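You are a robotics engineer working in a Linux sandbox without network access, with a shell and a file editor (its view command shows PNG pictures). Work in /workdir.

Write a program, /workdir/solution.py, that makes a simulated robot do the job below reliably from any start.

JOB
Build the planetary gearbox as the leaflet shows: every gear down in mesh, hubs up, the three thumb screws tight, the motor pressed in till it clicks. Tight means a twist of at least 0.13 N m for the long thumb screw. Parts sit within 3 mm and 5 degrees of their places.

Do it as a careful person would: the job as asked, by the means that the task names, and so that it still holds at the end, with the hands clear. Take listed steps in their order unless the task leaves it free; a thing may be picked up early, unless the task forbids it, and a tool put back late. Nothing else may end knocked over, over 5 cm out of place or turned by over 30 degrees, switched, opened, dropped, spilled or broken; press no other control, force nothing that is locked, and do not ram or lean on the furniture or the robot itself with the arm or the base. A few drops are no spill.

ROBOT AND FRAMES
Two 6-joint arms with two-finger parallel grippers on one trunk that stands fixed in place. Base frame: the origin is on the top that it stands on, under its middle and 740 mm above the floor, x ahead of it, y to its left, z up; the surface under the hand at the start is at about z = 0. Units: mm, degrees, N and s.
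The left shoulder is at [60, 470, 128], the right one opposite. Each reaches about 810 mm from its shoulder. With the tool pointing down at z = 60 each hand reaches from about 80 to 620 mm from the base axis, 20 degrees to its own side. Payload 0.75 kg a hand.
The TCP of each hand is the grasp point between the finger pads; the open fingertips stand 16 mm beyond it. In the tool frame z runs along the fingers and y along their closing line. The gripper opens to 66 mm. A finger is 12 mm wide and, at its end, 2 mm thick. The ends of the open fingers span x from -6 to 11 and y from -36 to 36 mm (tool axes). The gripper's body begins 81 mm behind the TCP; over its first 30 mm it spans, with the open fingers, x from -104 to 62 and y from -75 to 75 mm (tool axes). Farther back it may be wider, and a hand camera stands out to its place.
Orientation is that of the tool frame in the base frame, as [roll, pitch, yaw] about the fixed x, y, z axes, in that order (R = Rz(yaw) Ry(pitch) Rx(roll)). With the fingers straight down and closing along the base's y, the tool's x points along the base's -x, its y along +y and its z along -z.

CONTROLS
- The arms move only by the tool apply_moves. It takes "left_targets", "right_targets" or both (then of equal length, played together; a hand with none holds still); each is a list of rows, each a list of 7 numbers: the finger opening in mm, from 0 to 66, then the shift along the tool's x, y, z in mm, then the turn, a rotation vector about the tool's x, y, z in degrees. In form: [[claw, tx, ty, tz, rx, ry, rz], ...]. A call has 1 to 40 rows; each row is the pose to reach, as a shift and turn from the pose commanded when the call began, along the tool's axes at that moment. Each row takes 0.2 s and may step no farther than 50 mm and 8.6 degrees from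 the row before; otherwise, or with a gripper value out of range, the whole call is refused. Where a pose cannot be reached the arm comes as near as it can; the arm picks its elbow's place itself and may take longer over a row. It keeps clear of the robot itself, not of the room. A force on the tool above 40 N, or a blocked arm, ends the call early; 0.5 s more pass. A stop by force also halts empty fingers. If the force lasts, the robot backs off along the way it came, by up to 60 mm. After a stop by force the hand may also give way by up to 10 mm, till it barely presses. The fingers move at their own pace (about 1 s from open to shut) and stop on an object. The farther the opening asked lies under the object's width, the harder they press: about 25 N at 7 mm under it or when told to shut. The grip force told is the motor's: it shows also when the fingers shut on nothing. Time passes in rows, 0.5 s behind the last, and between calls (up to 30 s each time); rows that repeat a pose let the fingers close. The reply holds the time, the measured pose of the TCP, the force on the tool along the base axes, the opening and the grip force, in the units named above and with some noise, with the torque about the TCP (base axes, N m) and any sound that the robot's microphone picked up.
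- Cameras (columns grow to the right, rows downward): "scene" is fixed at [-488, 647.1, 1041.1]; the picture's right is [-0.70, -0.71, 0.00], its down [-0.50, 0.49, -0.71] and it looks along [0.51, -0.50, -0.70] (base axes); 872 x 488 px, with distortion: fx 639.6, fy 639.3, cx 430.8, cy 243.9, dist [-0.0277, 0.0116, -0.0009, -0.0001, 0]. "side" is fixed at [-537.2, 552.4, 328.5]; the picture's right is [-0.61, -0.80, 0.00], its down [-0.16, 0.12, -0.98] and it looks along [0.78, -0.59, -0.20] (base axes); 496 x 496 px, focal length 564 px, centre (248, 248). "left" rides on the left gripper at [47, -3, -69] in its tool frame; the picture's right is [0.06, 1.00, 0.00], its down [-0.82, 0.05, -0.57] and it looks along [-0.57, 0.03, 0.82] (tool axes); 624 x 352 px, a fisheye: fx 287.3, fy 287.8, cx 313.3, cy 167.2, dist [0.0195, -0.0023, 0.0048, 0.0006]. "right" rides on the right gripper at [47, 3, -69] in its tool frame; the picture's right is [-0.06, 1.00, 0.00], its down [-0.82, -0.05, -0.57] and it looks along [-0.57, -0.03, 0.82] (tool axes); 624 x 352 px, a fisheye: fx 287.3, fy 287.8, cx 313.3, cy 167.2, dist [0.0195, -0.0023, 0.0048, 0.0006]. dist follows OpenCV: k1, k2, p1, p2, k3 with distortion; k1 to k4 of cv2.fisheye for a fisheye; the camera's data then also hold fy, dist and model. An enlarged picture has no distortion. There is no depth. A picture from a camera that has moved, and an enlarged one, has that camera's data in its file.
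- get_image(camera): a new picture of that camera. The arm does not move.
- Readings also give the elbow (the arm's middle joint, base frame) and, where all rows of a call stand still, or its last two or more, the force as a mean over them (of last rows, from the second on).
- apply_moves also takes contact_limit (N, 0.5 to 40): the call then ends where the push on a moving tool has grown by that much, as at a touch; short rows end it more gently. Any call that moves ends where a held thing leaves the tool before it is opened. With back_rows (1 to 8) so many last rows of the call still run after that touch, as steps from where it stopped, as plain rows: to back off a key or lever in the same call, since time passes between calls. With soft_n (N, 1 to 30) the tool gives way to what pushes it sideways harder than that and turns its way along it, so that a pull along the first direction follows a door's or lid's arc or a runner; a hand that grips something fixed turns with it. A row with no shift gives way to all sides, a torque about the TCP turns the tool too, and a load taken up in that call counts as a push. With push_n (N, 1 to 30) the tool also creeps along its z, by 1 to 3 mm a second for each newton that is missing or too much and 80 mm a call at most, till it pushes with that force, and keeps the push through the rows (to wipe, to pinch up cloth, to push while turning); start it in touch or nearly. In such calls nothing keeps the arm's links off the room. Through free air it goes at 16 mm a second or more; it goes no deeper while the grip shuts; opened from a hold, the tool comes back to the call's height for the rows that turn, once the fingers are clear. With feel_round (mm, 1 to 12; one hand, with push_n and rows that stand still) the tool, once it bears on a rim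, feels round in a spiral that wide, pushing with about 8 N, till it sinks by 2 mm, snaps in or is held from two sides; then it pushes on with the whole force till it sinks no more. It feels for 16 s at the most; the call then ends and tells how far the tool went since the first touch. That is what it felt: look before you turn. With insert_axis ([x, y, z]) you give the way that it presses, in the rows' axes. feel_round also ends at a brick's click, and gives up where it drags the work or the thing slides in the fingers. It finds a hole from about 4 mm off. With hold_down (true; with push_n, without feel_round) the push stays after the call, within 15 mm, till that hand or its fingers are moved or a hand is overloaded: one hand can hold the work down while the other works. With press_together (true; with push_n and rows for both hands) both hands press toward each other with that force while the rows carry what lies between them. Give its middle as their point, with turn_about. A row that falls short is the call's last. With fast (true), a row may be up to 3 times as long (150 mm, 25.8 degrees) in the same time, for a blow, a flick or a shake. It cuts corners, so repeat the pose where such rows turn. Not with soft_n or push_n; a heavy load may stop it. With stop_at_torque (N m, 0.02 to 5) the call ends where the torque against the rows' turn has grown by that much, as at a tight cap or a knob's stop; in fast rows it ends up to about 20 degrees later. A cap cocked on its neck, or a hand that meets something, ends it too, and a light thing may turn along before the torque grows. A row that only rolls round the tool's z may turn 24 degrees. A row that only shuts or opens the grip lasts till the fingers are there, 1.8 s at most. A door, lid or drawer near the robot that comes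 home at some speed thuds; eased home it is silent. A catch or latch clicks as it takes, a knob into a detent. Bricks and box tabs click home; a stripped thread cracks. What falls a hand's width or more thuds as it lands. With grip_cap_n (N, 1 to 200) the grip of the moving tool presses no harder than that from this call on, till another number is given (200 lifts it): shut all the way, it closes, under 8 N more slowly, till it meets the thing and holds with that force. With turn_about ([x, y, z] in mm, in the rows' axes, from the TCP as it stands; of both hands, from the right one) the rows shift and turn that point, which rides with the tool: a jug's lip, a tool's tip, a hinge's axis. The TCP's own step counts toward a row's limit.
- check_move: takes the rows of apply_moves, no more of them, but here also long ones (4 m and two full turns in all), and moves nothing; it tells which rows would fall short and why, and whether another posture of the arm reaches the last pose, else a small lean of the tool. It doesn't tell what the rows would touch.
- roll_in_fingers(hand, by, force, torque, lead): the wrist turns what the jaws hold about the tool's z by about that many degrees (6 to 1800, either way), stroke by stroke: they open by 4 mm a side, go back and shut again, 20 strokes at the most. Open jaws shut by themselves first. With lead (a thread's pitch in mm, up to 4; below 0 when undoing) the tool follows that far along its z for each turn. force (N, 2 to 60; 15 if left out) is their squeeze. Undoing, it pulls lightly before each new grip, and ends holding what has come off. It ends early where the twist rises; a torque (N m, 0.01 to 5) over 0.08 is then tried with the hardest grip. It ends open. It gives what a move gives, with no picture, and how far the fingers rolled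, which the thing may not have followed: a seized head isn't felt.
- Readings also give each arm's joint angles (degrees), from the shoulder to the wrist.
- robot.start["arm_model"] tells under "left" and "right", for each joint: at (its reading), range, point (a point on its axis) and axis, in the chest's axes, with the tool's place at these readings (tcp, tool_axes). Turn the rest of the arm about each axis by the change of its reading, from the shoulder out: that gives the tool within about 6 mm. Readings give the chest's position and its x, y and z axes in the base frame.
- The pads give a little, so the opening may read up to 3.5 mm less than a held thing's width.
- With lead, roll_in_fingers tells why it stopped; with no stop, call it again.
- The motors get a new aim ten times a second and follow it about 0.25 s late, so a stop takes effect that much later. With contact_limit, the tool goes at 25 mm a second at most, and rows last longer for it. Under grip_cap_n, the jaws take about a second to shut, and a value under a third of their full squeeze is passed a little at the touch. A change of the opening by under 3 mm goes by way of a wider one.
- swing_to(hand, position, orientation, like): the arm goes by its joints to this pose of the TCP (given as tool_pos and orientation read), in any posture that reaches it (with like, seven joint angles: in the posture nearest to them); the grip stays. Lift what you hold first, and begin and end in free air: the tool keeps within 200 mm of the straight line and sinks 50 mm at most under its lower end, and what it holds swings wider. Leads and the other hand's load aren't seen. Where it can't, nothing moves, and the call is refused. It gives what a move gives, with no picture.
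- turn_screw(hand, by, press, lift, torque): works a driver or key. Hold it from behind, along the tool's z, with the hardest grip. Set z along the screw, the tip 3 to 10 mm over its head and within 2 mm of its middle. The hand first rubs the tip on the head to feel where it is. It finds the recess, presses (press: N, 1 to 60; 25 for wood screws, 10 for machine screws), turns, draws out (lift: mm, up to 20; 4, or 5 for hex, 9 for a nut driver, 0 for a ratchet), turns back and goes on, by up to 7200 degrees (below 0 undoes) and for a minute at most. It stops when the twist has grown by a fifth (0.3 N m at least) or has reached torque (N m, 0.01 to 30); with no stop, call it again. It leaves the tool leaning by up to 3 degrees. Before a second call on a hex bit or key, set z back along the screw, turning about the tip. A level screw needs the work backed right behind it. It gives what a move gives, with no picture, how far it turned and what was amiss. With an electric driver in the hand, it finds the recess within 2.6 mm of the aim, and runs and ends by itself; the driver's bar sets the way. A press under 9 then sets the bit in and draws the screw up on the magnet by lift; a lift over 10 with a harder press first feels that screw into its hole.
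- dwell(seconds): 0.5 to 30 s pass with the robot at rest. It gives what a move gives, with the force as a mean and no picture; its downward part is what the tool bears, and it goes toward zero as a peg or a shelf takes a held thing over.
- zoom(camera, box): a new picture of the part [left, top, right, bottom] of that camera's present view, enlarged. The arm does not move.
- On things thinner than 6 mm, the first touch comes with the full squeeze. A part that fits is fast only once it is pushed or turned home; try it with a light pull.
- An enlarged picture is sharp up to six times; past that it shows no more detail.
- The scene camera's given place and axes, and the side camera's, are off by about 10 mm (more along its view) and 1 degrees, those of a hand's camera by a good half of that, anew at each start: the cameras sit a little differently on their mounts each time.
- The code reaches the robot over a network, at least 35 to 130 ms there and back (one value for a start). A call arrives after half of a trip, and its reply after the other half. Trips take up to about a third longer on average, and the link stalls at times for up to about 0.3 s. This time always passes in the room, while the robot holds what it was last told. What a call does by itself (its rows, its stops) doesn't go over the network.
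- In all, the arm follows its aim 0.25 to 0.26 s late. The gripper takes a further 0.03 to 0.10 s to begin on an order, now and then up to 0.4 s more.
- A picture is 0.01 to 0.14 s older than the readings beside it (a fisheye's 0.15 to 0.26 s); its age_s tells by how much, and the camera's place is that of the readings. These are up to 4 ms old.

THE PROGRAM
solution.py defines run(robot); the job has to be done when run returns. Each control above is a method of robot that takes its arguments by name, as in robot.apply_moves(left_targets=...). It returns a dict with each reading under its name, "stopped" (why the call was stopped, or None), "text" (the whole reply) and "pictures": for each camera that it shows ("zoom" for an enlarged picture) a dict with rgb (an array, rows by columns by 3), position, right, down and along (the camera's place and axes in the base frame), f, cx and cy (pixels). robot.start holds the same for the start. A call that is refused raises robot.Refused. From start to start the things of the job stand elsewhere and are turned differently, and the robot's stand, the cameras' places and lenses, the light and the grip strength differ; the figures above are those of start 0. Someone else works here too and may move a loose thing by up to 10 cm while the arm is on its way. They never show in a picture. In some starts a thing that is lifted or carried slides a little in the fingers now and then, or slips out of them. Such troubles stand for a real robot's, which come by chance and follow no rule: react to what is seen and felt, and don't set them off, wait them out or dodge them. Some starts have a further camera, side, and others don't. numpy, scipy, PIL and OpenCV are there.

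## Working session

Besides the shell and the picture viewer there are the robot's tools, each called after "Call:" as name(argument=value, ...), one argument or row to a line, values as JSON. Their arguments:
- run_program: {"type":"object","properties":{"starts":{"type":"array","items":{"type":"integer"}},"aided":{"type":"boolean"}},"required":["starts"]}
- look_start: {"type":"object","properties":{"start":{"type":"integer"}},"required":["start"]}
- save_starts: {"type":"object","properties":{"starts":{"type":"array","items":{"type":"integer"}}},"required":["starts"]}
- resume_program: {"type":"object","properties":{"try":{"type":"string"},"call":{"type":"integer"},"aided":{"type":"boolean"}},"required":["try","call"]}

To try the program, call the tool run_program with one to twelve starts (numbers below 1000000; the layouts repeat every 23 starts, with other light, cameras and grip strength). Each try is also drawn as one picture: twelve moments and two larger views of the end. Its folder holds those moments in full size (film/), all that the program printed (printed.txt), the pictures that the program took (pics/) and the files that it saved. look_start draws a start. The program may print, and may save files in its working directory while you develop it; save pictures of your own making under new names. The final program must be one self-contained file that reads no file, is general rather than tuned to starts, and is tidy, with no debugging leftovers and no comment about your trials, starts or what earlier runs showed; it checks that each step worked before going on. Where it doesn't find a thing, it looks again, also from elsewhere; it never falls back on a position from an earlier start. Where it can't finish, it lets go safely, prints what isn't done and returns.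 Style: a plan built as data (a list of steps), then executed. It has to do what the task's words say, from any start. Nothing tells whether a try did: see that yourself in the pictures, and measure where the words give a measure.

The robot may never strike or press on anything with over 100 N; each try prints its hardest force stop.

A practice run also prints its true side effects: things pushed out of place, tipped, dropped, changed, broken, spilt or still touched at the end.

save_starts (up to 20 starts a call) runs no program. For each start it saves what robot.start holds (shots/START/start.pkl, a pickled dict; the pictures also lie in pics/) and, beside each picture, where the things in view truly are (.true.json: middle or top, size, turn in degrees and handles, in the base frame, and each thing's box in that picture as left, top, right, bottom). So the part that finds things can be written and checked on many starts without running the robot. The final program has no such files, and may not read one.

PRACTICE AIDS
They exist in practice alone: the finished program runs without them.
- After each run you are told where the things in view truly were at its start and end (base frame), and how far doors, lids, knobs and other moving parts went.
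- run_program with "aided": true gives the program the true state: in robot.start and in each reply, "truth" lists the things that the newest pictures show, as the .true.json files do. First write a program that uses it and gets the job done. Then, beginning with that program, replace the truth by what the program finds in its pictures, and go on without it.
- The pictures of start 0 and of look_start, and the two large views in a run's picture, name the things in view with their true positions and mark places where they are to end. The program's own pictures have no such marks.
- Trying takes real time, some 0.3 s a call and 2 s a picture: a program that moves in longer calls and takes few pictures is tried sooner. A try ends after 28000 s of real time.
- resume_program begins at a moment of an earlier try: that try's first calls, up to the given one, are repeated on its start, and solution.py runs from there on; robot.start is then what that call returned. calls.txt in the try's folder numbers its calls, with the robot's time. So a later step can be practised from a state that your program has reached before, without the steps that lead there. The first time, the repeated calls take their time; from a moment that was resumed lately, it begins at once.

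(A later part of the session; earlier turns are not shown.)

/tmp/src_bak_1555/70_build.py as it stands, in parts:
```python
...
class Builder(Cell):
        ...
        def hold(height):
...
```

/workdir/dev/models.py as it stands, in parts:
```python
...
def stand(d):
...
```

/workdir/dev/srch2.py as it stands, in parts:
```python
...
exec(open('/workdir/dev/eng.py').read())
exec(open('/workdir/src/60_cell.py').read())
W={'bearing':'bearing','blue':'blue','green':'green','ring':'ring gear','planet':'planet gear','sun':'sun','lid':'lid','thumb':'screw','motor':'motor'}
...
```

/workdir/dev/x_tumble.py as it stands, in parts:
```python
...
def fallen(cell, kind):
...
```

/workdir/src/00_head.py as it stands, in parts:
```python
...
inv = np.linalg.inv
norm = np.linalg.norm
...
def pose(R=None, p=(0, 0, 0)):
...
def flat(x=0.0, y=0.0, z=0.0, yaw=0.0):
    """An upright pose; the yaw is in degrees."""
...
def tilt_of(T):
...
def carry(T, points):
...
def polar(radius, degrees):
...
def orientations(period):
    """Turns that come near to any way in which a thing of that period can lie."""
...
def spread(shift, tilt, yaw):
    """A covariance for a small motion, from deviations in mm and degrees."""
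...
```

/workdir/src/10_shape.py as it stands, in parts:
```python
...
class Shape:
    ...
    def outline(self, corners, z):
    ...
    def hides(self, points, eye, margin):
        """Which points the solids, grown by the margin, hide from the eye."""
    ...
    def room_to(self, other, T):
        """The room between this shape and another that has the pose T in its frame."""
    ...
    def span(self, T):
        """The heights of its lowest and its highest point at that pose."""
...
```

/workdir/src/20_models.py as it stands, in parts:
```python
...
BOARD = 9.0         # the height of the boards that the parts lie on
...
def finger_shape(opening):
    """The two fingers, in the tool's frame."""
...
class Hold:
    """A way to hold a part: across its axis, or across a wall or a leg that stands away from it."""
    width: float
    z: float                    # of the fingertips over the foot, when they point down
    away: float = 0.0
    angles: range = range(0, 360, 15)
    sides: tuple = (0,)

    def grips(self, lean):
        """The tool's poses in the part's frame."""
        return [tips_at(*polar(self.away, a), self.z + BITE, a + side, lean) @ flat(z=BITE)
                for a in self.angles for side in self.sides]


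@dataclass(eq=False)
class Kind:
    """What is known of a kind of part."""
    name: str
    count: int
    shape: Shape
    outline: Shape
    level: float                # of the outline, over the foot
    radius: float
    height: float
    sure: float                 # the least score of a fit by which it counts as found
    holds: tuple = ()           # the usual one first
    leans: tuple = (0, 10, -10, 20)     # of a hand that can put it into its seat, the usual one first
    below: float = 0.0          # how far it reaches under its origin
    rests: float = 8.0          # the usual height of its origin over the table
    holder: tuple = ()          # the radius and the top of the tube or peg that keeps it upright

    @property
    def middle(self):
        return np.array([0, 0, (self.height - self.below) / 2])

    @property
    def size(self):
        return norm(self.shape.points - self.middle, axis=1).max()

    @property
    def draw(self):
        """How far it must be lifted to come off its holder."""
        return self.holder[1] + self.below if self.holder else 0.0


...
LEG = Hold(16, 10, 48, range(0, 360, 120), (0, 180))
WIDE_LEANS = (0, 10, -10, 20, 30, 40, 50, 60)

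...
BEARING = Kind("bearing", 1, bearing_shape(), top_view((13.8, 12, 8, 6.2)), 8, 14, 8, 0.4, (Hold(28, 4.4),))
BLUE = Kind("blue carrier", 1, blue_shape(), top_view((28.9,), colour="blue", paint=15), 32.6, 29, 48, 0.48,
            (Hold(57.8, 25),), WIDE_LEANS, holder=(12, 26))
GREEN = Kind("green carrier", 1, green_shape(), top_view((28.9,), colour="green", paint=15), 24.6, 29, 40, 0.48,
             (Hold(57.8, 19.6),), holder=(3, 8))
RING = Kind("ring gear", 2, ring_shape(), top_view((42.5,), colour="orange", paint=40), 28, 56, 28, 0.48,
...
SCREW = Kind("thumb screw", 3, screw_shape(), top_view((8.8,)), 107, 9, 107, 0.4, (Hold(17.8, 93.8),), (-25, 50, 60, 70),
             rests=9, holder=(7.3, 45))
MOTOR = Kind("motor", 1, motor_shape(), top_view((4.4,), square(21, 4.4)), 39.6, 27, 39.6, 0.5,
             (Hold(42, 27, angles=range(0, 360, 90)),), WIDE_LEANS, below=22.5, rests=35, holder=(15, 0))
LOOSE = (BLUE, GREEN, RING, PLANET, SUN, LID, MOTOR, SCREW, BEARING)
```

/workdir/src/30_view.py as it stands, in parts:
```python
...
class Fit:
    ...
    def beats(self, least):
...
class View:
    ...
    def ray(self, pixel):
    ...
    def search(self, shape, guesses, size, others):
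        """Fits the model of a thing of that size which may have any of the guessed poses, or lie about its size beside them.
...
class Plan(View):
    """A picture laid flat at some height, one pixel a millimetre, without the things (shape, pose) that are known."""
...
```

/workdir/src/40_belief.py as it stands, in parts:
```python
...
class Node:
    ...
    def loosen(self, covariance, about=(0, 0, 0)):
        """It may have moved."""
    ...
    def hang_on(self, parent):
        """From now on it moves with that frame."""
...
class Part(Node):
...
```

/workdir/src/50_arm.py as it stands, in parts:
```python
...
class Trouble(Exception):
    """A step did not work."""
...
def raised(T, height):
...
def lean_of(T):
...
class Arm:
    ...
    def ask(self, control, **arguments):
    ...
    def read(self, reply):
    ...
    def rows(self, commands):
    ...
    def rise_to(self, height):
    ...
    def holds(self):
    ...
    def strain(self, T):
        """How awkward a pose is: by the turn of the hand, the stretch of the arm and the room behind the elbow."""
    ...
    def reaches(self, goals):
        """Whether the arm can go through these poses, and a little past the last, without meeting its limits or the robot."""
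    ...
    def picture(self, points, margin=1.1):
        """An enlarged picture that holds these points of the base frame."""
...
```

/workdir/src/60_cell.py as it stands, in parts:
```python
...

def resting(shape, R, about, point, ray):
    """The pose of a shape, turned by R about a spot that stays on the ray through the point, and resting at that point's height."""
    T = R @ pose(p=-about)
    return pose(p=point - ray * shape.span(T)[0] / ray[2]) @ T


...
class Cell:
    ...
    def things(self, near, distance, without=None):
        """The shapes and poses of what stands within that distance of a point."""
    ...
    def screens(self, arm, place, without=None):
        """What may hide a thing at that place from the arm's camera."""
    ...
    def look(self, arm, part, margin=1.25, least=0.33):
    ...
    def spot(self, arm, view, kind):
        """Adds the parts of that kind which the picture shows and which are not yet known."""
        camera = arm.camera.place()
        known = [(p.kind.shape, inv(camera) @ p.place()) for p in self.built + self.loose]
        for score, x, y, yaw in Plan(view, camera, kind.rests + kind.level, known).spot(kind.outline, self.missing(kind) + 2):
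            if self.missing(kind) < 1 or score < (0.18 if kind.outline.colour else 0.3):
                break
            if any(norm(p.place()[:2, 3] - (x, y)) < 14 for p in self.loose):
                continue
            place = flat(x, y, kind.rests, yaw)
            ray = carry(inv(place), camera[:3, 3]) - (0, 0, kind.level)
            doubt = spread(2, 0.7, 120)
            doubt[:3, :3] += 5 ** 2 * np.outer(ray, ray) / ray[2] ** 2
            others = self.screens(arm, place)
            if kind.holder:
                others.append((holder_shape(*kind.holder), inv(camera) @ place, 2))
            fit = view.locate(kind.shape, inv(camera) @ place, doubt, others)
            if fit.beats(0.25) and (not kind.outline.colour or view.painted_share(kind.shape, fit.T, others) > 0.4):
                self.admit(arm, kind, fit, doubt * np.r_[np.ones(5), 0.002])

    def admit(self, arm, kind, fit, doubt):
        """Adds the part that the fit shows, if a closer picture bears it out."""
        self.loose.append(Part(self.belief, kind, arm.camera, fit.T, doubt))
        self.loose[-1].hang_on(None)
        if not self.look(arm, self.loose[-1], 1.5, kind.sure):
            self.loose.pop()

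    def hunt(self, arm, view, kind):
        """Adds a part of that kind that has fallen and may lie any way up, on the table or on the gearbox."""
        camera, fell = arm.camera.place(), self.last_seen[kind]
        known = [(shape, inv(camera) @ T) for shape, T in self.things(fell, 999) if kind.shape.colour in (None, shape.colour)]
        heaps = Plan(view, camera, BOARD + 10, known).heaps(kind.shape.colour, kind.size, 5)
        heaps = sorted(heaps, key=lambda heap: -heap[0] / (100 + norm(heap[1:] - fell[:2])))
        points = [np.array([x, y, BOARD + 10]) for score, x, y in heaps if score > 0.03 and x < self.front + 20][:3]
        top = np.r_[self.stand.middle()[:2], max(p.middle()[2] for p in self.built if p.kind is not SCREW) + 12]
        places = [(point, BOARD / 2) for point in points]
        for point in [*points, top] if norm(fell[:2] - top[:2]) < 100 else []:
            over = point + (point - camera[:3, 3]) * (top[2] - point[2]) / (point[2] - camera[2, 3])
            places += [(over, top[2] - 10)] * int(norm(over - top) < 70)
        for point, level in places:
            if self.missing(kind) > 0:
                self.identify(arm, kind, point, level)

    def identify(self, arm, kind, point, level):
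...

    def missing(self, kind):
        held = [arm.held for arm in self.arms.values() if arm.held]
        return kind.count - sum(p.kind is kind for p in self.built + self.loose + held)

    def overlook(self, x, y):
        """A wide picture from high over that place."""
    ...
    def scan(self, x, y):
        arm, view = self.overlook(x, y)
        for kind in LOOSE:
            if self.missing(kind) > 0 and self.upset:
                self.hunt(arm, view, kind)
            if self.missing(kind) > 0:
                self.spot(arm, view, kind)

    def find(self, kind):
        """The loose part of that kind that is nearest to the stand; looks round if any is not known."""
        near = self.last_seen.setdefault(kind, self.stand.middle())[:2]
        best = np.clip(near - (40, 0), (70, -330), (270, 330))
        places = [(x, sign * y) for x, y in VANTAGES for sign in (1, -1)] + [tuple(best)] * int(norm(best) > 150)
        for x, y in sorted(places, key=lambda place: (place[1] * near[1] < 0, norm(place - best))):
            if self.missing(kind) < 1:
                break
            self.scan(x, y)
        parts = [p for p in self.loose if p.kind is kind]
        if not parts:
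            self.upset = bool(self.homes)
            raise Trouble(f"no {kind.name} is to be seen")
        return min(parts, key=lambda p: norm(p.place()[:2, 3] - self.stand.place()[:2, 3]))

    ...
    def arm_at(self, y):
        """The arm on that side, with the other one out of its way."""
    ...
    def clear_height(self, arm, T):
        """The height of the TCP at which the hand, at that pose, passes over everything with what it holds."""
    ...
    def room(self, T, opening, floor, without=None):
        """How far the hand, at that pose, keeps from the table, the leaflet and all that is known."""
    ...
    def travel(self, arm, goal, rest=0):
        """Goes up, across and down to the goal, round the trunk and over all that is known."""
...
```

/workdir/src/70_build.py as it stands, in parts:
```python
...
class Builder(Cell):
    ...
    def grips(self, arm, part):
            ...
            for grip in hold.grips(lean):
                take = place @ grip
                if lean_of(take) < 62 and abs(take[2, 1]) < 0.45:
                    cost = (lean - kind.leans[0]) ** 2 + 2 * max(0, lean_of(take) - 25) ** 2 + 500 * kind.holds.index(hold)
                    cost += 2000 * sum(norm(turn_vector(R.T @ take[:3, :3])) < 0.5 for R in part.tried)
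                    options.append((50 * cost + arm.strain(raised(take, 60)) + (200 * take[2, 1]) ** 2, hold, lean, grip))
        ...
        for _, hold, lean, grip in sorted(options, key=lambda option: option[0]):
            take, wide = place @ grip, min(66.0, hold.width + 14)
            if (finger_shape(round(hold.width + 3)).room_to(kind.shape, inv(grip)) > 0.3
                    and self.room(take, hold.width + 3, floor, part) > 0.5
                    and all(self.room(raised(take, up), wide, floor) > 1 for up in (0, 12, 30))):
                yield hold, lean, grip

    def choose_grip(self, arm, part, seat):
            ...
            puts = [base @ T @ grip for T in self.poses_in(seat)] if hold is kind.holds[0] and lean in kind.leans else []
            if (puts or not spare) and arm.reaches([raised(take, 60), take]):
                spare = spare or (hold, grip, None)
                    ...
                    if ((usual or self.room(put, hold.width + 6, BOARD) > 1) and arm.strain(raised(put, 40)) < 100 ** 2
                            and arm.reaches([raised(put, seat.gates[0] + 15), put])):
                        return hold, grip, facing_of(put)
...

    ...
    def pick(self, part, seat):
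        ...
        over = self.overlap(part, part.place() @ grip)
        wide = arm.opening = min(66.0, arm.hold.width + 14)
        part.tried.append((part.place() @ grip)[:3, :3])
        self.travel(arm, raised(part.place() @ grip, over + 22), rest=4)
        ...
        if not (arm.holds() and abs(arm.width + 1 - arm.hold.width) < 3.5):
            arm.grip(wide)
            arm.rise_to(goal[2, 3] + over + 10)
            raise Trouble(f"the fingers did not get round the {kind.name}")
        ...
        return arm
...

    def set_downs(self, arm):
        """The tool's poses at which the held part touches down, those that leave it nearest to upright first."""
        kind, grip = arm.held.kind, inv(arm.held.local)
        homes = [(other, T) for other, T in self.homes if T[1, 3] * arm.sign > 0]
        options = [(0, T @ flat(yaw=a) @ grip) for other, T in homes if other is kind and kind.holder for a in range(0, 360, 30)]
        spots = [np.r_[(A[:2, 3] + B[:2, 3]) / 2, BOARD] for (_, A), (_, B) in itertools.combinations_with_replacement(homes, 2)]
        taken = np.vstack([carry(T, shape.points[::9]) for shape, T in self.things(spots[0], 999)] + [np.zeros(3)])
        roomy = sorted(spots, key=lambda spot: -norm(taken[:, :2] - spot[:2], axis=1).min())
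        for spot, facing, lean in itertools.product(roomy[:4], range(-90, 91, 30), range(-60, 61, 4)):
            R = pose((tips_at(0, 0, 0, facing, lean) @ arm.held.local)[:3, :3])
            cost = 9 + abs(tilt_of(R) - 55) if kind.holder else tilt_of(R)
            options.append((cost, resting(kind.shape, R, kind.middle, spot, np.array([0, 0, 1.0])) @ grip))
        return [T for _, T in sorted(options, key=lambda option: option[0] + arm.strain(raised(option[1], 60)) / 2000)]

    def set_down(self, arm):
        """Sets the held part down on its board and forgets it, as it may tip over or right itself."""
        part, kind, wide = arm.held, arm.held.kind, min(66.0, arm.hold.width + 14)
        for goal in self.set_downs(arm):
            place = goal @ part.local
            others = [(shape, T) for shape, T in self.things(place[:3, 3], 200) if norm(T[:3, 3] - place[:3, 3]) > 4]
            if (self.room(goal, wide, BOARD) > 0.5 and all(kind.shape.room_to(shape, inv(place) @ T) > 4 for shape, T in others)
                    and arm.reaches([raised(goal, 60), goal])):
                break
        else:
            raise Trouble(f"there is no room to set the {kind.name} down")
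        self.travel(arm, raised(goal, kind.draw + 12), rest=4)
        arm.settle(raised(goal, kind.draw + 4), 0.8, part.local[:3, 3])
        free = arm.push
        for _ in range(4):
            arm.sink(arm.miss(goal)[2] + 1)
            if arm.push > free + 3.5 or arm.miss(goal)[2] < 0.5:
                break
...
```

```bash
cd /workdir; cat src/50_arm.py; cat dev/x_drop.py dev/x_tumble.py
```

```text
# ---------------------------------------------------------------- an arm with its gripper and camera

class Trouble(Exception):
    """A step did not work."""


class Lost(Trouble):
    """The gearbox is not where it was."""


def read_pose(reply, side):
    return pose(Rotation.from_euler("xyz", reply[side + "_orientation"], degrees=True).as_matrix(), reply[side + "_tool_pos"])


def camera_pose(picture):
    axes = np.transpose([picture[key] for key in ("right", "down", "along")])
    return pose(Rotation.from_matrix(axes).as_matrix(), picture["position"])


def between(A, B, step=25.0, degrees=5.5):
    """The poses on the straight way from A to B, without A."""
    spin = turn_vector(B[:3, :3] @ A[:3, :3].T)
    n = max(1, math.ceil(max(norm(B[:3, 3] - A[:3, 3]) / step, math.degrees(norm(spin)) / degrees)))
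    return [pose(turn(spin * k) @ A[:3, :3], A[:3, 3] + k * (B[:3, 3] - A[:3, 3])) for k in np.arange(1, n + 1) / n]


def raised(T, height):
    return pose(p=(0, 0, height)) @ T


def facing_of(T):
    return yaw_of(T @ DOWN)


def lean_of(T):
    return tilt_of(T @ DOWN)


class Arm:
    PLAY = adjoint(pose(p=WRIST)) @ spread(0.25, 0.13, 0.25) @ adjoint(pose(p=WRIST)).T
    LINK = 303.0
    ELBOW_ROOM = {"left": 220.0, "right": 130.0}    # a wall stands behind the right arm

    def __init__(self, robot, side, belief):
        self.robot, self.side, self.sign = robot, side, 1 if side == "left" else -1
        self.lens, self.chain = robot.start["pictures"][side], Chain(belief, robot.start, side)
        self.tool = Node(belief, self.chain, np.eye(4), self.PLAY)
        self.fingers = Node(belief, self.tool, np.eye(4), spread(0.1, 0.1, 0.1))
        self.command = self.reading = read_pose(robot.start, side)
        self.mount = inv(self.reading) @ camera_pose(self.lens)
        self.camera = Node(belief, self.tool, self.mount, spread(5, 0.6, 0.6))
        self.opening, self.held, self.hold, self.facing, self.pinned, self.clicked = 66.0, None, None, 0.0, False, False
        self.bias, self.heading, self.pressing = np.zeros(6), np.zeros(6), 0.0
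        self.read(robot.start)

    def ask(self, control, **arguments):
        try:
            return getattr(self.robot, control)(**arguments)
        except self.robot.Refused as refusal:
            raise Trouble(f"the robot refused {control}: {refusal}") from None

    def read(self, reply):
        self.reply, self.width = reply, reply[self.side + "_width"]
        self.clicked |= any(sound in str(reply.get("heard")) for sound in ("snap", "click"))
        self.push = reply.get(self.side + "_mean force", reply[self.side + "_contact_force"])[2]
        self.track(read_pose(reply, self.side), np.radians(reply[self.side + "_joint angles"])[Chain.USED])

    def track(self, reading, joints):
        moved = untwist(inv(self.reading) @ reading)
        self.reading, self.chain.q = reading, self.chain.inverse(reading, joints)
        self.tool.fade(math.exp(-0.02 - norm(moved[:3]) / 80 - norm(moved[3:]) / 0.3), self.PLAY)

    def place(self):
        return self.tool.place()

    def joints_for(self, goal, near=None):
        return self.chain.readings_for(goal @ inv(self.tool.local), self.chain.q if near is None else near)

    def lead(self, q):
        """How far the motors' aim must lie ahead of the joints, against weight and friction."""
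        load = max(0.35, self.chain.levers(q)[1])
        weight, friction = np.array([0, -1.15 * load, -0.38, 0, 0, 0]), np.array([0.1, 0.85 * load, 0.23, 0.2, 0.15, 0.08])
        return np.radians(weight + friction * self.heading) + self.bias

    def rows(self, commands):
        steps = [untwist(inv(self.command) @ C) for C in commands]
        return {self.side + "_targets": [[self.opening, *v[:3].tolist(), *np.degrees(v[3:]).tolist()] for v in steps]}

    def send(self, commands, exact=True, **options):
        """Gives the motors these aims, in as few calls as can be."""
        commands = [C for A, B in zip([self.command, *commands], commands) for C in between(A, B, 48, 8.3)]
        while commands:
            batch = list(itertools.takewhile(lambda C: norm(untwist(inv(self.command) @ C)[3:]) < 2, commands[:40]))
            del commands[:len(batch)]
            self.read(self.ask("apply_moves", **self.rows(batch), **options))
            self.command = batch[-1]
            fault = self.reply["stopped"] or self.fell_short()
            if fault:
                self.halted()
                if exact or self.reply["stopped"]:
                    raise Trouble(f"the {self.side} arm did not get through: {fault}")
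                return

    def fell_short(self):
        return next((why for key, why in self.reply.items() if "out of reach" in key), None)

    def halted(self):
        """After a stop the arm holds itself where it is, and rows count from there."""
        self.command, self.heading, self.pressing, self.pinned = self.reading, np.zeros(6), 0.0, False
        self.bias = self.bias - self.lead(self.chain.q)

    def rise_to(self, height):
        for _ in range(4):
            if self.place()[2, 3] < height - 4:
                self.send([raised(self.command, height - self.place()[2, 3])], exact=False)

    def follow(self, goals, rest=0):
        """Takes the tool through these true poses."""
        if min(map(self.elbow_room, goals)) < min(0.0, self.elbow_room(self.place())):
            raise Trouble(f"the {self.side} elbow would come too near the wall")
        q, commands = self.chain.q, []
        for goal in goals:
            q, before = self.joints_for(goal, q), q
            self.heading = np.where(np.abs(q - before) > math.radians(0.02), np.sign(q - before), self.heading)
            commands.append(self.chain.forward(q + self.lead(q))[0])
        self.send(commands + commands[-1:] * rest)

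    def move(self, goal, rest=0, step=25.0):
        self.follow(between(self.place(), goal, step), rest)

    def swing(self, goal):
        """Goes there by the joints, which also tells anew what the motors aim at."""
        self.heading, self.bias = np.zeros(6), np.zeros(6)
        q = np.clip(self.joints_for(goal), *(self.chain.limits + (0.08, -0.08)).T)
        aim = self.chain.forward(q + self.lead(q))[0]
        angles = Rotation.from_matrix(aim[:3, :3]).as_euler("xyz", degrees=True)
        self.read(self.ask("swing_to", hand=self.side, position=aim[:3, 3].tolist(), orientation=angles.tolist(),
                           like=np.degrees(np.insert(q, 2, 0)).tolist()))
        self.command, self.pinned = aim, True
        if self.reply["stopped"]:
            self.halted()
            raise Trouble(f"the {self.side} arm did not get through: {self.reply['stopped']}")

    def miss(self, goal, point=TIP):
        """How far that point of the tool is from where the goal puts it."""
        return carry(self.place(), point) - carry(goal, point)

    def arrive(self, goal, point, rest):
        """Brings that point of the tool straight down onto its goal. A slight swivel about it keeps all joints
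        sliding, so that their friction is the same each time and the miss can be learnt."""
        spot = carry(goal, point)
        outward = (spot - self.chain.points[0]) * (1, 1, 0)
        start = pose(turn(outward / norm(outward) * math.radians(1.3)), spot + (0, 0, 12)) @ pose(p=-spot) @ goal
        self.follow([*between(self.place(), start), start, *between(start, goal, 4.5)], rest)
        miss = self.joints_for(goal) - self.chain.q
        self.bias = np.clip(self.bias + np.interp(norm(self.miss(goal)), (1.5, 4), (0.35, 0.9)) * miss, -0.04, 0.04)

    def settle(self, goal, tolerance, point=TIP, height=1.5, tries=12, rest=2):
        """Arrives again and again till the miss is small, asking a little less each time."""
        for attempt in range(tries):
            self.arrive(goal, point, rest)
            miss = self.miss(goal, point) / (1 + 0.12 * attempt)
            if norm(miss[:2]) < tolerance and abs(miss[2]) < height:
                return

    def sink(self, depth, step=3.0, rest=3):
        """Goes on straight down from where the tool is, with the motors' aim as far ahead as it is now."""
        q, start = self.chain.q, self.place()
        ahead = self.chain.inverse(self.command, q) - q
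        commands = [self.chain.forward(self.joints_for(goal) + ahead)[0] for goal in between(start, raised(start, -depth), step)]
        self.send(commands + commands[-1:] * rest)

    def relax(self):
        """Takes the friction's share out of the motors' aim, so that the hand does not creep on."""
        self.heading = np.zeros(6)
        self.send([self.chain.forward(self.chain.q + self.lead(self.chain.q))[0]])

    def grip(self, opening, rest=1, **options):
        self.opening = float(np.clip(opening, 0, 66))
        self.send([self.command] * (1 + rest), exact=False, **options)

    def holds(self):
        return self.width > self.opening + 2.5

    def roll(self):
        """How far the last joint has turned the hand clockwise from its middle."""
        return -self.sign * math.degrees(self.chain.q[5])

    def roll_to(self, degrees, opening, press=0.0, step=23.0, **options):
        """Sets the fingers and turns the last joint to that angle, pressing down meanwhile. Tells if a torque ended it."""
        by = min(degrees, 160) - self.roll()
        count, shift = max(1, math.ceil(abs(by) / step)), press - self.pressing
        rows = [[opening, 0, 0, 0, 0, 0, 0]] * 2 + [[opening, 0, 0, shift, 0, 0, by * k / count] for k in range(count + 1)]
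        self.read(self.ask("apply_moves", **{self.side + "_targets": rows}, **options))
        self.command, self.opening, self.pressing = self.command @ flat(z=shift, yaw=by), opening, press
        stopped = self.reply["stopped"] or self.fell_short()
        if stopped:
            self.halted()
            if "torque" not in stopped:
                raise Trouble(f"the {self.side} hand did not get round: {stopped}")
        return bool(stopped)

    def press(self, force):
        """Pushes along the fingers with that force for a moment."""
        self.read(self.ask("apply_moves", **self.rows([self.command] * 16), push_n=force))
        self.halted()

    def bearings(self, T):
        """The direction of the arm at that pose of the tool, and how far the hand is turned from it (degrees)."""
        x, y, _ = carry(T, WRIST) - self.chain.points[1]
        direction = math.degrees(math.atan2(y, x))
        return direction, wrap(facing_of(T) - direction)

    def halfway(self, A, B):
        """The pose between two others, on the way round that keeps the last joint off its ends."""
        half = flat(yaw=(sum(self.bearings(B)) - sum(self.bearings(A))) / 2)[:3, :3]
        first, second = half @ A[:3, :3], half.T @ B[:3, :3]
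        return pose(turn(turn_vector(second @ first.T) / 2) @ first, (A[:3, 3] + B[:3, 3]) / 2)

    def strain(self, T):
        """How awkward a pose is: by the turn of the hand, the stretch of the arm and the room behind the elbow."""
        wrist, roll = carry(T, WRIST) - self.chain.points[1], self.bearings(T)[1]
        excess = np.array([2.5 * (norm(wrist) - 530), 3 * (150 - norm(wrist[:2])), 6 * (abs(roll) - 150),
                           6 * (25 - self.elbow_room(T))])
        return wrap(facing_of(T) + 10 * self.sign) ** 2 + (excess.clip(0) ** 2).sum()

    def elbow_room(self, T):
        """How much farther the elbow may swing outward at that pose of the tool."""
        wrist = carry(T, WRIST) - self.chain.points[1]
        rise = math.atan2(wrist[2], norm(wrist[:2])) + math.acos(min(1.0, norm(wrist) / (2 * self.LINK)))
        return self.ELBOW_ROOM[self.side] - self.sign * self.LINK * math.cos(rise) * wrist[1] / norm(wrist[:2])

    def reaches(self, goals):
        """Whether the arm can go through these poses, and a little past the last, without meeting its limits or the robot."""
        inward = min((axis[:2] - goals[-1][:2, 3] for axis in (np.zeros(3), self.chain.points[0])), key=norm)
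        q, commands = self.joints_for(self.halfway(self.place(), goals[0])), []
        for goal in [*goals, flat(*6 * inward / norm(inward), -8) @ goals[-1]]:
            q = self.joints_for(goal, q)
            leeway = np.ptp(self.chain.limits, axis=1) / 2 - np.abs(q - self.chain.limits.mean(1))
            if leeway.min() < 0.1 or q[4] < 0.35 or self.elbow_room(goal) < 3:
                return False
            commands.append(self.chain.forward(q)[0])
        return not any("fall short" in key for key in self.ask("check_move", **self.rows(commands)))

    def picture(self, points, margin=1.1):
        """An enlarged picture that holds these points of the base frame."""
        seen = carry(inv(self.camera.place()), points)
        seen = seen[:, :2] / np.maximum(seen[:, 2:], 10)
        (u, v), half = (seen.max(0) + seen.min(0)) / 2, np.clip(margin * np.ptp(seen, axis=0).max() / 2, 0.19, 0.8)
        u, v = np.clip(u, half - 1.3, 1.3 - half), np.clip(v, -0.55, 0.55)
        lens = np.array([[self.lens["f"], 0, self.lens["cx"]], [0, self.lens["fy"], self.lens["cy"]], [0, 0, 1]])
        left, middle, right = cv2.fisheye.distortPoints(np.array([[[u - half, v], [u, v], [u + half, v]]]), lens,
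                                                        np.array(self.lens["dist"], float))[0]
        rows, columns = self.lens["rgb"].shape[:2]
        y = float(np.clip((left[1] + 2 * middle[1] + right[1]) / 4, 11, rows - 11))
        box = [max(0.0, float(left[0])), y - 10, min(float(columns), float(right[0])), y + 10]
        picture = self.ask("zoom", camera=self.side, box=box)["pictures"]["zoom"]
        self.track(camera_pose(picture) @ inv(self.mount), self.chain.q)
        return View(picture)


# practice only: lets chosen parts fall on their way, to try the recovery
DROPS = dict(globals().get("DROPS", {}))
_insert = Builder.insert
def insert(self, arm, seat):
    index = next(i for i, step in enumerate(FULL) if step[2] is seat)
    if index in DROPS:
        (dx, dy, dz), lean = DROPS.pop(index)
        shut, T = arm.opening, arm.place()
        goal = pose(p=(dx, dy, dz)) @ T @ pose(turn([0, math.radians(lean), 0]))
        arm.move(raised(T, dz)); arm.move(goal, rest=2)
        log("DROP", seat.kind.name, ypr(arm.held.place()))
        arm.grip(66, rest=3); arm.move(raised(arm.place(), 40)); arm.grip(shut, rest=3)
        raise Trouble("dropped for practice")
    return _insert(self, arm, seat)
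Builder.insert = insert
traced(Cell, "admit", lambda cell, out, arm, kind, fit, doubt: f"{kind.name} missing {cell.missing(kind)} " + (ypr(cell.loose[-1].place()) + f" tilt {tilt_of(cell.loose[-1].place()):.0f} span {np.round(kind.shape.span(cell.loose[-1].place()), 1)}" if cell.loose else ""))
_search = View.search
def search(self, shape, guesses, size, others):
    t0 = time.process_time(); fit = _search(self, shape, guesses, size, others)
    log(f"      search: {fit.score:.2f} n{fit.count} paint {self.painted_share(shape, fit.T, others):.1f} {time.process_time() - t0:.1f}s")
    os.makedirs("ov", exist_ok=True); cv2.imwrite(f"ov/{DEV['call']:04d}_search.jpg", overlay(self, shape, fit.T, others))
    return fit
View.search = search
_heaps = Plan.heaps
def heaps(self, *a):
    out = _heaps(self, *a); log("      heaps", a, np.round(out, 2).tolist()); return out
Plan.heaps = heaps
_set_down = Builder.set_down
def set_down(self, arm):
    part = arm.held; _set_down(self, arm); log("  set down at", ypr(part.place()), f"tilt {tilt_of(part.place()):.0f} lean {lean_of(arm.place()):.0f} cpu {time.process_time():.0f}")
Builder.set_down = set_down


# practice only: lets parts fall, and tries to get them into a usable grip again
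HEIGHTS = {BEARING: 36.7, BLUE: 18.6, RING: 32.2, PLANET: 51, GREEN: 51, SUN: 76, LID: 82, SCREW: 31, MOTOR: 116}
GATES = {SCREW: (85.6,), BLUE: (26.3,)}
WORD = {BEARING: "bearing", BLUE: "blue", RING: "ring gear", PLANET: "planet gear", GREEN: "green", SUN: "sun", LID: "lid", SCREW: "screw", MOTOR: "motor"}
_note = note
def note(name, k, reply):
    _note(name, k, reply)
    if name == "zoom" and DEV.get("word"):
        for t in reply.get("truth") or []:
            if DEV["word"] in t["name"] and (t.get("tilt", 0) > 3 or DEV["word"] not in ("planet gear", "screw", "ring gear")):
                text = f"TRUTH {t['name']} {t.get('centre')} tilt {t.get('tilt')} z {t.get('foot_top_z')}"
                if DEV.get("truth") != text:
                    log("     ", text)
                DEV["truth"] = text


def tumble(cell, kind, rng):
    seat = Seat(kind, STAND, (48 if kind is SCREW else 0, 0, HEIGHTS[kind]), GATES.get(kind, (10,)))
    DEV["word"] = WORD[kind]
    arm = cell.pick(cell.find(kind), seat)
    shut, T, S = arm.opening, arm.place(), cell.stand.place()
    aim = np.r_[S[0, 3] - rng.uniform(-10, 50), arm.sign * rng.uniform(150, 290), T[2, 3]]
    goal = pose(p=aim - T[:3, 3]) @ T @ pose(turn([0, math.radians(rng.uniform(-35, 30)), 0]))
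    cell.travel(arm, raised(goal, max(cell.clear_height(arm, goal) - goal[2, 3], 0)), rest=2)
    log("DROP", kind.name, ypr(arm.held.place()))
    arm.grip(66, rest=3); arm.move(raised(arm.place(), 30)); arm.grip(shut, rest=3)
    arm.width = min(arm.width, arm.opening)
    cell.recover(seat)
    def act(cell, seat):
        arm = cell.pick(cell.find(kind) if kind.count == 1 else fallen(cell, kind), seat)
        if arm.facing is None:
            raise Trouble("not yet upright")
        log("RESULT good", kind.name, f"lean {lean_of(inv(arm.held.local)):.0f}")
        cell.set_down(arm)
    plain_carry_out(cell, act, seat, 6)


def fallen(cell, kind):
    count = len(cell.loose); cell.find(kind)
    if cell.missing(kind) > 0 and not any(p.kind is kind and tilt_of(p.place()) > 10 for p in cell.loose):
        raise Trouble("fallen one not found")
    return max((p for p in cell.loose if p.kind is kind), key=lambda p: (tilt_of(p.place()) > 10, p.slots.start))


def tumbles(cell, _):
    seed = int(abs(sum(cell.arms["left"].robot.start["left_tool_pos"]) * 1000)) + globals().get("SEED", 0)
    rng = np.random.default_rng(seed)
    pool = globals().get("POOL") or [BLUE, GREEN, PLANET, SUN, SCREW, MOTOR, BLUE, GREEN, PLANET, SCREW, MOTOR, RING, LID, BEARING]
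    kinds = list(dict.fromkeys(pool[i] for i in rng.permutation(len(pool))))
    for kind in kinds:
        if time.time() - DEV["t0"] > globals().get("LIMIT", 1200):
            break
        save_state(cell, 1)
        log("===== TUMBLE", kind.name, "real", round(time.time() - DEV["t0"]))
        try:
            tumble(cell, kind, rng)
        except Trouble as e:
            log("RESULT bad", kind.name, e)
            with contextlib.suppress(Trouble):
                cell.recover(Seat(kind, STAND, (0, 0, 500), (10,)))
        except Exception:
            log("RESULT crash", traceback.format_exc())
            break
FULL[1:] = [("tumbles", tumbles, None)]
_find = Cell.find
def find(self, kind):
    DEV["scans"] = 0
    return _find(self, kind)
Cell.find = Builder.find = find
_scan = Builder.scan
def scan(self, x, y):
    DEV["scans"] = DEV.get("scans", 0) + 1
    if DEV["scans"] <= 4 or not self.homes:
        _scan(self, x, y)
Builder.scan = scan
```

```bash
cd /workdir; cp -r src /tmp/src_bak_2040; python3 - <<'EOF'
import re
def sub(path, old, new, count=1):
    s = open(path).read()
    assert s.count(old) >= 1, (path, old)
    assert count != 1 or s.count(old) == 1, (path, old, s.count(old))
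    open(path, "w").write(s.replace(old, new))

M, A, C, B = "src/20_models.py", "src/50_arm.py", "src/60_cell.py", "src/70_build.py"
# models
sub(M, '''    sides: tuple = (0,)

    def grips''', '''    sides: tuple = (0,)

    @property
    def wide(self):
        """The opening with which the fingers come and go."""
        return min(66.0, self.width + 14)

    def grips''')
sub(M, '''keeps it upright

    @property
    def middle''', '''keeps it upright
    lies: float = 0.0           # its tilt where it lies without that

    @property
    def middle''')
sub(M, '''WIDE_LEANS = (''', '''BLUE_PIN, GREEN_PIN = (Hold(6, top + 6, 24, range(60, 360, 120), tuple(range(0, 360, 30))) for top in (32.6, 24.6))
WIDE_LEANS = (''')
sub(M, "(Hold(57.8, 25),), WIDE_LEANS, holder=(12, 26))", "(Hold(57.8, 25), BLUE_PIN), WIDE_LEANS, holder=(12, 26), lies=48)")
sub(M, "(Hold(57.8, 19.6),), holder=(3, 8))", "(Hold(57.8, 19.6), GREEN_PIN), holder=(3, 8), lies=50)")
sub(M, "rests=9, holder=(7.3, 45))", "rests=9, holder=(7.3, 45), lies=86)")
sub(M, "rests=35, holder=(15, 0))", "rests=35, holder=(15, 0), lies=90)")
# arm
sub(A, '''    def rows(self, commands):''', '''    def rows(self, commands, opening=None):''')
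sub(A, "[[self.opening, *v[:3].tolist()", "[[opening or self.opening, *v[:3].tolist()")
sub(A, "def reaches(self, goals):", "def reaches(self, goals, opening):")
sub(A, '''self.ask("check_move", **self.rows(commands))''', '''self.ask("check_move", **self.rows(commands, opening))''')
# cell
s = open(C).read()
a, b = s.index("    def admit("), s.index("    def missing(")
s = s[:a] + '''    def admit(self, arm, kind, fit, doubt, least, viewpoints=()):
        """Adds the part that the fit shows, if a closer picture bears it out, and so does one from each further viewpoint."""
        part = Part(self.belief, kind, arm.camera, fit.T, doubt)
        part.hang_on(None)
        if not self.look(arm, part, 1.5, least):
            return
        for T in viewpoints:
            self.travel(arm, T, rest=4)
            part.loosen(spread(1.5, 3, 3), kind.middle)
            if not self.look(arm, part, 1.5, least):
                return
        self.loose.append(part)

    def leads(self, arm, view, kind):
        """Where the picture suggests that a fallen part lies, on the table or on the gearbox: (x, y, the level under it)."""
        camera, fell, back = arm.camera.place(), self.last_seen[kind], inv(arm.place())
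        known = [(shape, inv(camera) @ T) for shape, T in self.things(fell, 999)
                 if shape.colour == kind.shape.colour or not kind.outline.colour]
        heaps = Plan(view, camera, BOARD + 10, known).heaps(kind.shape.colour, kind.radius, 8)
        heaps = sorted(heaps, key=lambda heap: -heap[0] / (100 + norm(heap[1:] - fell[:2])))
        points = [np.array([x, y, BOARD + 10]) for score, x, y in heaps if score > 0.03 and x < self.front + 20]
        points = [p for p in points if not finger_shape(66).hides(carry(back, [p]), carry(back, camera[:3, 3]), 2)][:3]
        top = np.r_[self.stand.middle()[:2], max(p.middle()[2] for p in self.built if p.kind is not SCREW) + 12]
        leads = [(x, y, BOARD / 2) for x, y, _ in points]
        for point in [*points, top] if norm(fell[:2] - top[:2]) < 100 else []:
            over = point + (point - camera[:3, 3]) * (top[2] - point[2]) / (point[2] - camera[2, 3])
            leads += [over - (0, 0, 10)] * int(norm(over - top) < 70)
        return leads

    def viewpoints(self, arm, x, y, z):
        """The poses with the open fingers at that point, or over it, that the arm can take."""
        for T in sorted((tips_at(x, y, z, yaw) for yaw in range(-140, 141, 70)), key=arm.strain):
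            T = raised(T, max(0.0, self.clear_height(arm, T) - T[2, 3]))
            if self.room(T, 66, BOARD) > 0 and arm.reaches([T], 66):
                yield T

    def identify(self, kind, x, y, level):
        """Adds the part that lies about there, any way up, if pictures from two sides show one."""
        arm, foot, least = self.arm_at(y), np.array([x, y, level]), 0.36 if kind.outline.colour else kind.sure
        arm.opening = 66.0
        viewpoints = self.viewpoints(arm, x, y, level + 15 + 2 * kind.size)
        for T in itertools.islice(viewpoints, 1):
            self.travel(arm, T, rest=4)
            view = arm.picture([foot + (*polar(1.7 * kind.size, a), 15) for a in range(0, 360, 45)])
            about = kind.shape.paint.mean(0) if kind.shape.colour else kind.middle
            guesses = [inv(arm.camera.place()) @ resting(kind.shape, R, about, foot) for R in orientations(kind.shape.period)]
            fit = view.search(kind.shape, guesses, kind.size, self.screens(arm, pose(p=foot)))
            if fit.beats(least - 0.05):
                self.admit(arm, kind, fit, spread(4, 3, 3), least, itertools.islice(viewpoints, 1))

    def hunt(self, x, y, kind):
        """Looks round that place for a part that has fallen."""
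        for lead in self.leads(*self.overlook(x, y), kind):
            with contextlib.suppress(Trouble):
                if self.missing(kind) > 0:
                    self.identify(kind, *lead)

''' + s[b:]
open(C, "w").write(s)
sub(C, '''def resting(shape, R, about, point, ray):
    """The pose of a shape, turned by R about a spot that stays on the ray through the point, and resting at that point's height."""
    T = R @ pose(p=-about)
    return pose(p=point - ray * shape.span(T)[0] / ray[2]) @ T
''', '''def resting(shape, R, about, point):
    """The pose of a shape that is turned by R and rests at the point's height, with that spot of it over the point."""
    T = R @ pose(p=-about)
    return raised(pose(p=point) @ T, -shape.span(T)[0])
''')
sub(C, "self.admit(arm, kind, fit, doubt * np.r_[np.ones(5), 0.002])", "self.admit(arm, kind, fit, doubt * np.r_[np.ones(5), 0.002], kind.sure)")
sub(C, '''            if self.missing(kind) > 0 and self.upset:
                self.hunt(arm, view, kind)
            if self.missing(kind) > 0:
                self.spot(arm, view, kind)
''', '''            if self.missing(kind) > 0:
                self.spot(arm, view, kind)
''')
sub(C, '''            if self.missing(kind) < 1:
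                break
            self.scan(x, y)
        parts''', '''            if self.missing(kind) > 0 and self.upset and kind is not BEARING:
                self.hunt(x, y, kind)
            if self.missing(kind) > 0:
                self.scan(x, y)
        parts''')
# build
sub(B, '''                    cost = (lean - kind.leans[0]) ** 2 + 2 * max(0, lean_of(take) - 25) ** 2 + 500 * kind.holds.index(hold)
''', '''                    cost = (lean - kind.leans[0]) ** 2 if lean in kind.leans else 100 ** 2 + (lean - max(kind.leans)) ** 2
                    cost += 2 * max(0, lean_of(take) - 25) ** 2 + 4000 * kind.holds.index(hold)
''')
sub(B, '''            take, wide = place @ grip, min(66.0, hold.width + 14)
''', '''            take = place @ grip
''')
sub(B, "self.room(raised(take, up), wide, floor) > 1", "self.room(raised(take, up), hold.wide, floor) > 1")
sub(B, "arm.reaches([raised(take, 60), take]):", "arm.reaches([raised(take, 60), take], hold.wide):")
sub(B, "arm.reaches([raised(put, seat.gates[0] + 15), put])):", "arm.reaches([raised(put, seat.gates[0] + 15), put], hold.wide)):")
sub(B, '''        wide = arm.opening = min(66.0, arm.hold.width + 14)
        part.tried''', '''        arm.opening = arm.hold.wide
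        part.tried''')
sub(B, '''            arm.grip(wide)
            arm.rise_to(goal[2, 3] + over + 10)''', '''            arm.grip(arm.hold.wide)
            arm.rise_to(goal[2, 3] + over + 10)''')
s = open(B).read()
a, b = s.index("    def set_downs("), s.index("        self.travel(arm, raised(goal, kind.draw + 12), rest=4)")
s = s[:a] + '''    def set_downs(self, arm):
        """The tool's poses at which the held part touches down, the best first: into its holder, or as near to upright as
        it stays. With each come the poses that the hand needs there, now and to take the part again."""
        kind, grip = arm.held.kind, inv(arm.held.local)
        homes = [(other, T) for other, T in self.homes if T[1, 3] * arm.sign > 0]
        options = [(0, [T @ flat(yaw=a) @ grip]) for other, T in homes if other is kind and kind.holder for a in range(0, 360, 30)]
        spots = [np.r_[(A[:2, 3] + B[:2, 3]) / 2, BOARD] for (_, A), (_, B) in itertools.combinations_with_replacement(homes, 2)]
        taken = np.vstack([carry(T, shape.points[::9]) for shape, T in self.things(spots[0], 999)] + [np.zeros(3)])
        roomy = sorted(spots, key=lambda spot: -norm(taken[:, :2] - spot[:2], axis=1).min())
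        for spot, facing, lean in itertools.product(roomy[:6], range(-150, 151, 30), range(-60, 61, 4)):
            R = pose((tips_at(0, 0, 0, facing, lean) @ arm.held.local)[:3, :3])
            poses = [resting(kind.shape, R, kind.middle, spot) @ grip]
            if kind.lies:
                poses.append(tips_at(*spot[:2], 30, math.degrees(math.atan2(-R[1, 2], -R[0, 2])), -40))
            options.append((20 + abs(tilt_of(R) - kind.lies), poses))
        options.sort(key=lambda option: option[0] + max(arm.strain(raised(T, 60)) for T in option[1]) / 2000)
        return [poses for _, poses in options]

    def set_down(self, arm):
        """Sets the held part down on its board and forgets it, as it may tip over or right itself."""
        part, kind, wide = arm.held, arm.held.kind, arm.hold.wide
        for goal, *later in self.set_downs(arm):
            place = goal @ part.local
            others = [(shape, T) for shape, T in self.things(place[:3, 3], 200) if norm(T[:3, 3] - place[:3, 3]) > 4]
            if (all(self.room(T, wide, BOARD) > 0.5 for T in (goal, *later))
                    and all(kind.shape.room_to(shape, inv(place) @ T) > 4 for shape, T in others)
                    and all(arm.reaches([raised(T, 60), T], wide) for T in (goal, *later))):
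                break
        else:
            raise Trouble(f"there is no room to set the {kind.name} down")
''' + s[b:]
open(B, "w").write(s)
EOF
cat dev/mock.py; grep -n "admit\|identify\|hunt\|reaches\|resting" dev/tail.py dev/x_*.py dev/*.py | grep -v "^dev/old" | sort -u | cut -c1-170
```

```text
"""Kinematic stand-in, only to catch typos before a real try."""
import pickle,sys,types,numpy as np,os,cv2
from scipy.spatial.transform import Rotation as R
mod=types.ModuleType('sol'); sys.modules['sol']=mod; exec(compile(open('/workdir/solution.py').read(),'/workdir/solution.py','exec'),mod.__dict__)
class Robot:
    class Refused(Exception): pass
    def __init__(s):
        s.start=pickle.load(open('/workdir/shots/0/start.pkl','rb')); s.s={k:v for k,v in s.start.items() if k not in('arm_model',)}; s.s['pictures']={}
        s.M={d:np.linalg.inv(mod.read_pose(s.start,d))@mod.camera_pose(s.start['pictures'][d]) for d in('left','right')}
        s.ch={d:mod.Chain(mod.Belief(),s.start,d) for d in s.M}
    def done(s,side):
        c=s.ch[side]; c.q=c.inverse(mod.read_pose(s.s,side),c.q); s.s[side+'_joint angles']=np.degrees(np.insert(c.q,2,0)); return dict(s.s)
    def apply_moves(s,**k):
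        for side in ('left','right'):
            if side+'_targets' in k:
                rows=np.array(k[side+'_targets']); d=np.diff(np.vstack([np.zeros(7),rows])[:,1:],axis=0)
                assert len(rows)<=40 and np.linalg.norm(d[:,:3],axis=1).max()<50 and np.linalg.norm(d[:,3:5],axis=1).max()<8.7 and abs(d[:,5]).max()<24
                if not rows[:,4:6].any(): s.ch[side].q=s.ch[side].q+np.radians([0,0,0,0,0,rows[-1,6]*(-1 if side=='left' else 1)])
                s.s['stopped']='torque' if k.get('stop_at_torque',0)>.1 else None
                r=rows[-1]; Q=R.from_euler('xyz',s.s[side+'_orientation'],degrees=True); s.s[side+'_width']=(min(66,r[0]+11) if r[0] else 7.5)
                s.s[side+'_tool_pos']=list(s.s[side+'_tool_pos']+Q.apply(r[1:4])); s.s[side+'_orientation']=list((Q*R.from_rotvec(r[4:],degrees=True)).as_euler('xyz',degrees=True))
                return s.done(side)
    def swing_to(s,hand,position,orientation,like=None,**k):
        s.s['stopped']=None
        s.s[hand+'_tool_pos']=position; s.s[hand+'_orientation']=orientation; s.ch[hand].q=np.radians(like)[[0,1,3,4,5,6]]; return s.done(hand)
    def check_move(s,**k): return {'pictures':{}}
    def zoom(s,camera,box):
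        assert box[0]<box[2] and box[1]<box[3]
        C=mod.read_pose(s.s,camera)@s.M[camera]; p=pickle.load(open('/workdir/runs/008_start3/st_L00.pkl','rb'))
        return {'pictures':{'zoom':dict(rgb=p['rgb'],f=p['f'],cx=p['cx'],cy=p['cy'],position=C[:3,3],right=C[:3,0],down=C[:3,1],along=C[:3,2])}}
_l=mod.View.locate
def fake(self,shape,T,c,o=()):
    return mod.Fit(T,np.eye(6),.9,100)
mod.Plan.__init__=lambda s,view,camera,level,known:setattr(s,'corner',camera[:2, 3] + camera[:2, 2] * (level - camera[2, 3]) / camera[2, 2]-260)
mod.View.__init__=lambda s,p:setattr(s,'f',p['f'])
import json
PL=[('stand',(195,-3)),('bearing',(75,140)),('blue',(95,330)),('green',(95,230)),('ring',(230,308)),('ring',(230,172)),('sun',(137,140)),('lid',(234,-188)),
 ('motor',(250,-330)),('screw',(180,-363)),('screw',(118,-359)),('screw',(56,-355))]+[('planet',(x+4*i,-260+60*i)) for x in (55,115) for i in range(3)]
NAMES={'stand':'stand','bearing':'bearing','blue carrier':'blue','green carrier':'green','ring gear':'ring','planet gear':'planet','sun gear':'sun','lid':'lid','motor':'motor','thumb screw':'screw'}
def spot(s,o,m):
    k=[k for k in (mod.STAND,*mod.LOOSE) if k.outline is o][0]
    c=s.corner+260
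    out=[(.9,*p[:2],0) for n,p in PL if NAMES[k.name]==n and np.hypot(*(np.array(p[:2])-c))<170]
    return out[:m+3]
mod.Plan.spot=spot
STABLE={'bearing':[0],'blue carrier':[50,180],'green carrier':[0,45,180],'ring gear':[0,180],'planet gear':[0,90,121,180],'sun gear':[0,105,180],'lid':[0,180],'thumb screw':[93],'motor':[90,180]}
FELL={}; RNG=np.random.default_rng(int(os.environ.get('SEED',0))); CAM={}
_forget=mod.Builder.forget
def forget(b,part):
    _forget(b,part); k=part.kind; T=part.place(); st=STABLE[k.name]; a,t,c=R.from_matrix(T[:3,:3]).as_euler('ZYZ',degrees=True)
    high=k.shape.span(T)[0]>14
    if high: a,t=RNG.uniform(0,360),RNG.choice([x for x in st if x] or [0])
    elif not(k.holder and t<5): t=min(st,key=lambda x:abs(x-t))
    FELL[k]=T if k.holder and t<5 and not high else mod.resting(k.shape,mod.pose(R.from_euler('ZYZ',(a,t,c),degrees=True).as_matrix()),k.middle,np.r_[part.middle()[:2],9],np.array([0,0,1.]))
    if hasattr(mod,'log'): mod.log('  MOCK lies',k.name,mod.carry(FELL[k],k.middle),'tilt',t,'azimuth',round(a))
mod.Builder.forget=forget
def identify(b,arm,kind,point,level):
    if kind in FELL: b.admit(arm,kind,mod.Fit(np.linalg.inv(arm.camera.place())@FELL.pop(kind),np.eye(6),.9,100),mod.spread(4,3,3))
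mod.Cell.identify=identify
mod.Plan.heaps=lambda s,*a:[(.5,*(s.corner+260))]
mod.Arm.lead=lambda s,q:s.bias
mod.RUN_DOWN=5; mod.View.locate=fake; mod.View.painted_share=lambda *a:1.
os.makedirs('/tmp/mock',exist_ok=True); os.chdir('/tmp/mock'); mod.SEED=int(os.environ.get('SEED',0)); mod.run(Robot()); print('ok')
dev/adm.py:10:        if ' admit ' in l and s and i-s[0]<12:
dev/adm.py:1:"""admitted parts against the truth"""
dev/cal1.py:12:        b=max([v.fit(s,G,spread(15,4,5),reaches=(14,10,7,4,3)) for G in v.slide(s,gs,130,step=3,keep=6)],key=lambda f:f.score)
dev/finger.py:36:        b=max([vs[1].fit(s,G,spread(5,1,1),reaches=(12,8,4,3)) for G in vs[1].slide(s,[T],60,step=2,keep=3)],key=lambda f:f.score)
dev/metro.py:27:            fits=[v.fit(s,T@flat(yaw=yaw_of(inv(T)@G)) if 0 else G,cov,reaches=(12,7,4,3)) for G in v.slide(s,gs,130,step=3,keep=5)]
dev/mkset.py:13:pickle.dump(out,open('/tmp/hunts.pkl','wb')); pickle.dump(wide,open('/tmp/wides.pkl','wb'))
dev/mkset.py:1:"""collects the pictures of the hunts into /tmp/hunts.pkl"""
dev/mock.py:54:    FELL[k]=T if k.holder and t<5 and not high else mod.resting(k.shape,mod.pose(R.from_euler('ZYZ',(a,t,c),degrees=True).as_matrix()),k.middle,np.r_[part.
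dev/mock.py:57:def identify(b,arm,kind,point,level):
dev/mock.py:58:    if kind in FELL: b.admit(arm,kind,mod.Fit(np.linalg.inv(arm.camera.place())@FELL.pop(kind),np.eye(6),.9,100),mod.spread(4,3,3))
dev/mock.py:59:mod.Cell.identify=identify
dev/srch.py:14:    guesses=[back@resting(kind,R,foot,ray) for R in orientations(15,kind.shape.period)]
dev/srch2.py:10:    t1=time.time(); guesses=[back@resting(kind.shape,R,kind.middle,foot,ray) for R in orientations(kind.shape.period)]
dev/srch2.py:5:R_=[r for r in pickle.load(open('/tmp/hunts.pkl','rb')) if r['kind'].startswith(sys.argv[1])]; a=int(sys.argv[2]) if len(sys.argv)>2 else 0; R_=R_[a::int(s
dev/tsum.py:11:            elif 'admit' in l and 'DROP' in out: m=re.search(r'admit (\w+).*missing (\d).*tilt (\d+) span',l); out+=f' +{m[1][:3]}{m[3]}' if m and m[2]=='0
dev/x_drop.py:18:traced(Cell, "admit", lambda cell, out, arm, kind, fit, doubt: f"{kind.name} missing {cell.missing(kind)} " + (ypr(cell.loose[-1].place()) + f" tilt {til
```

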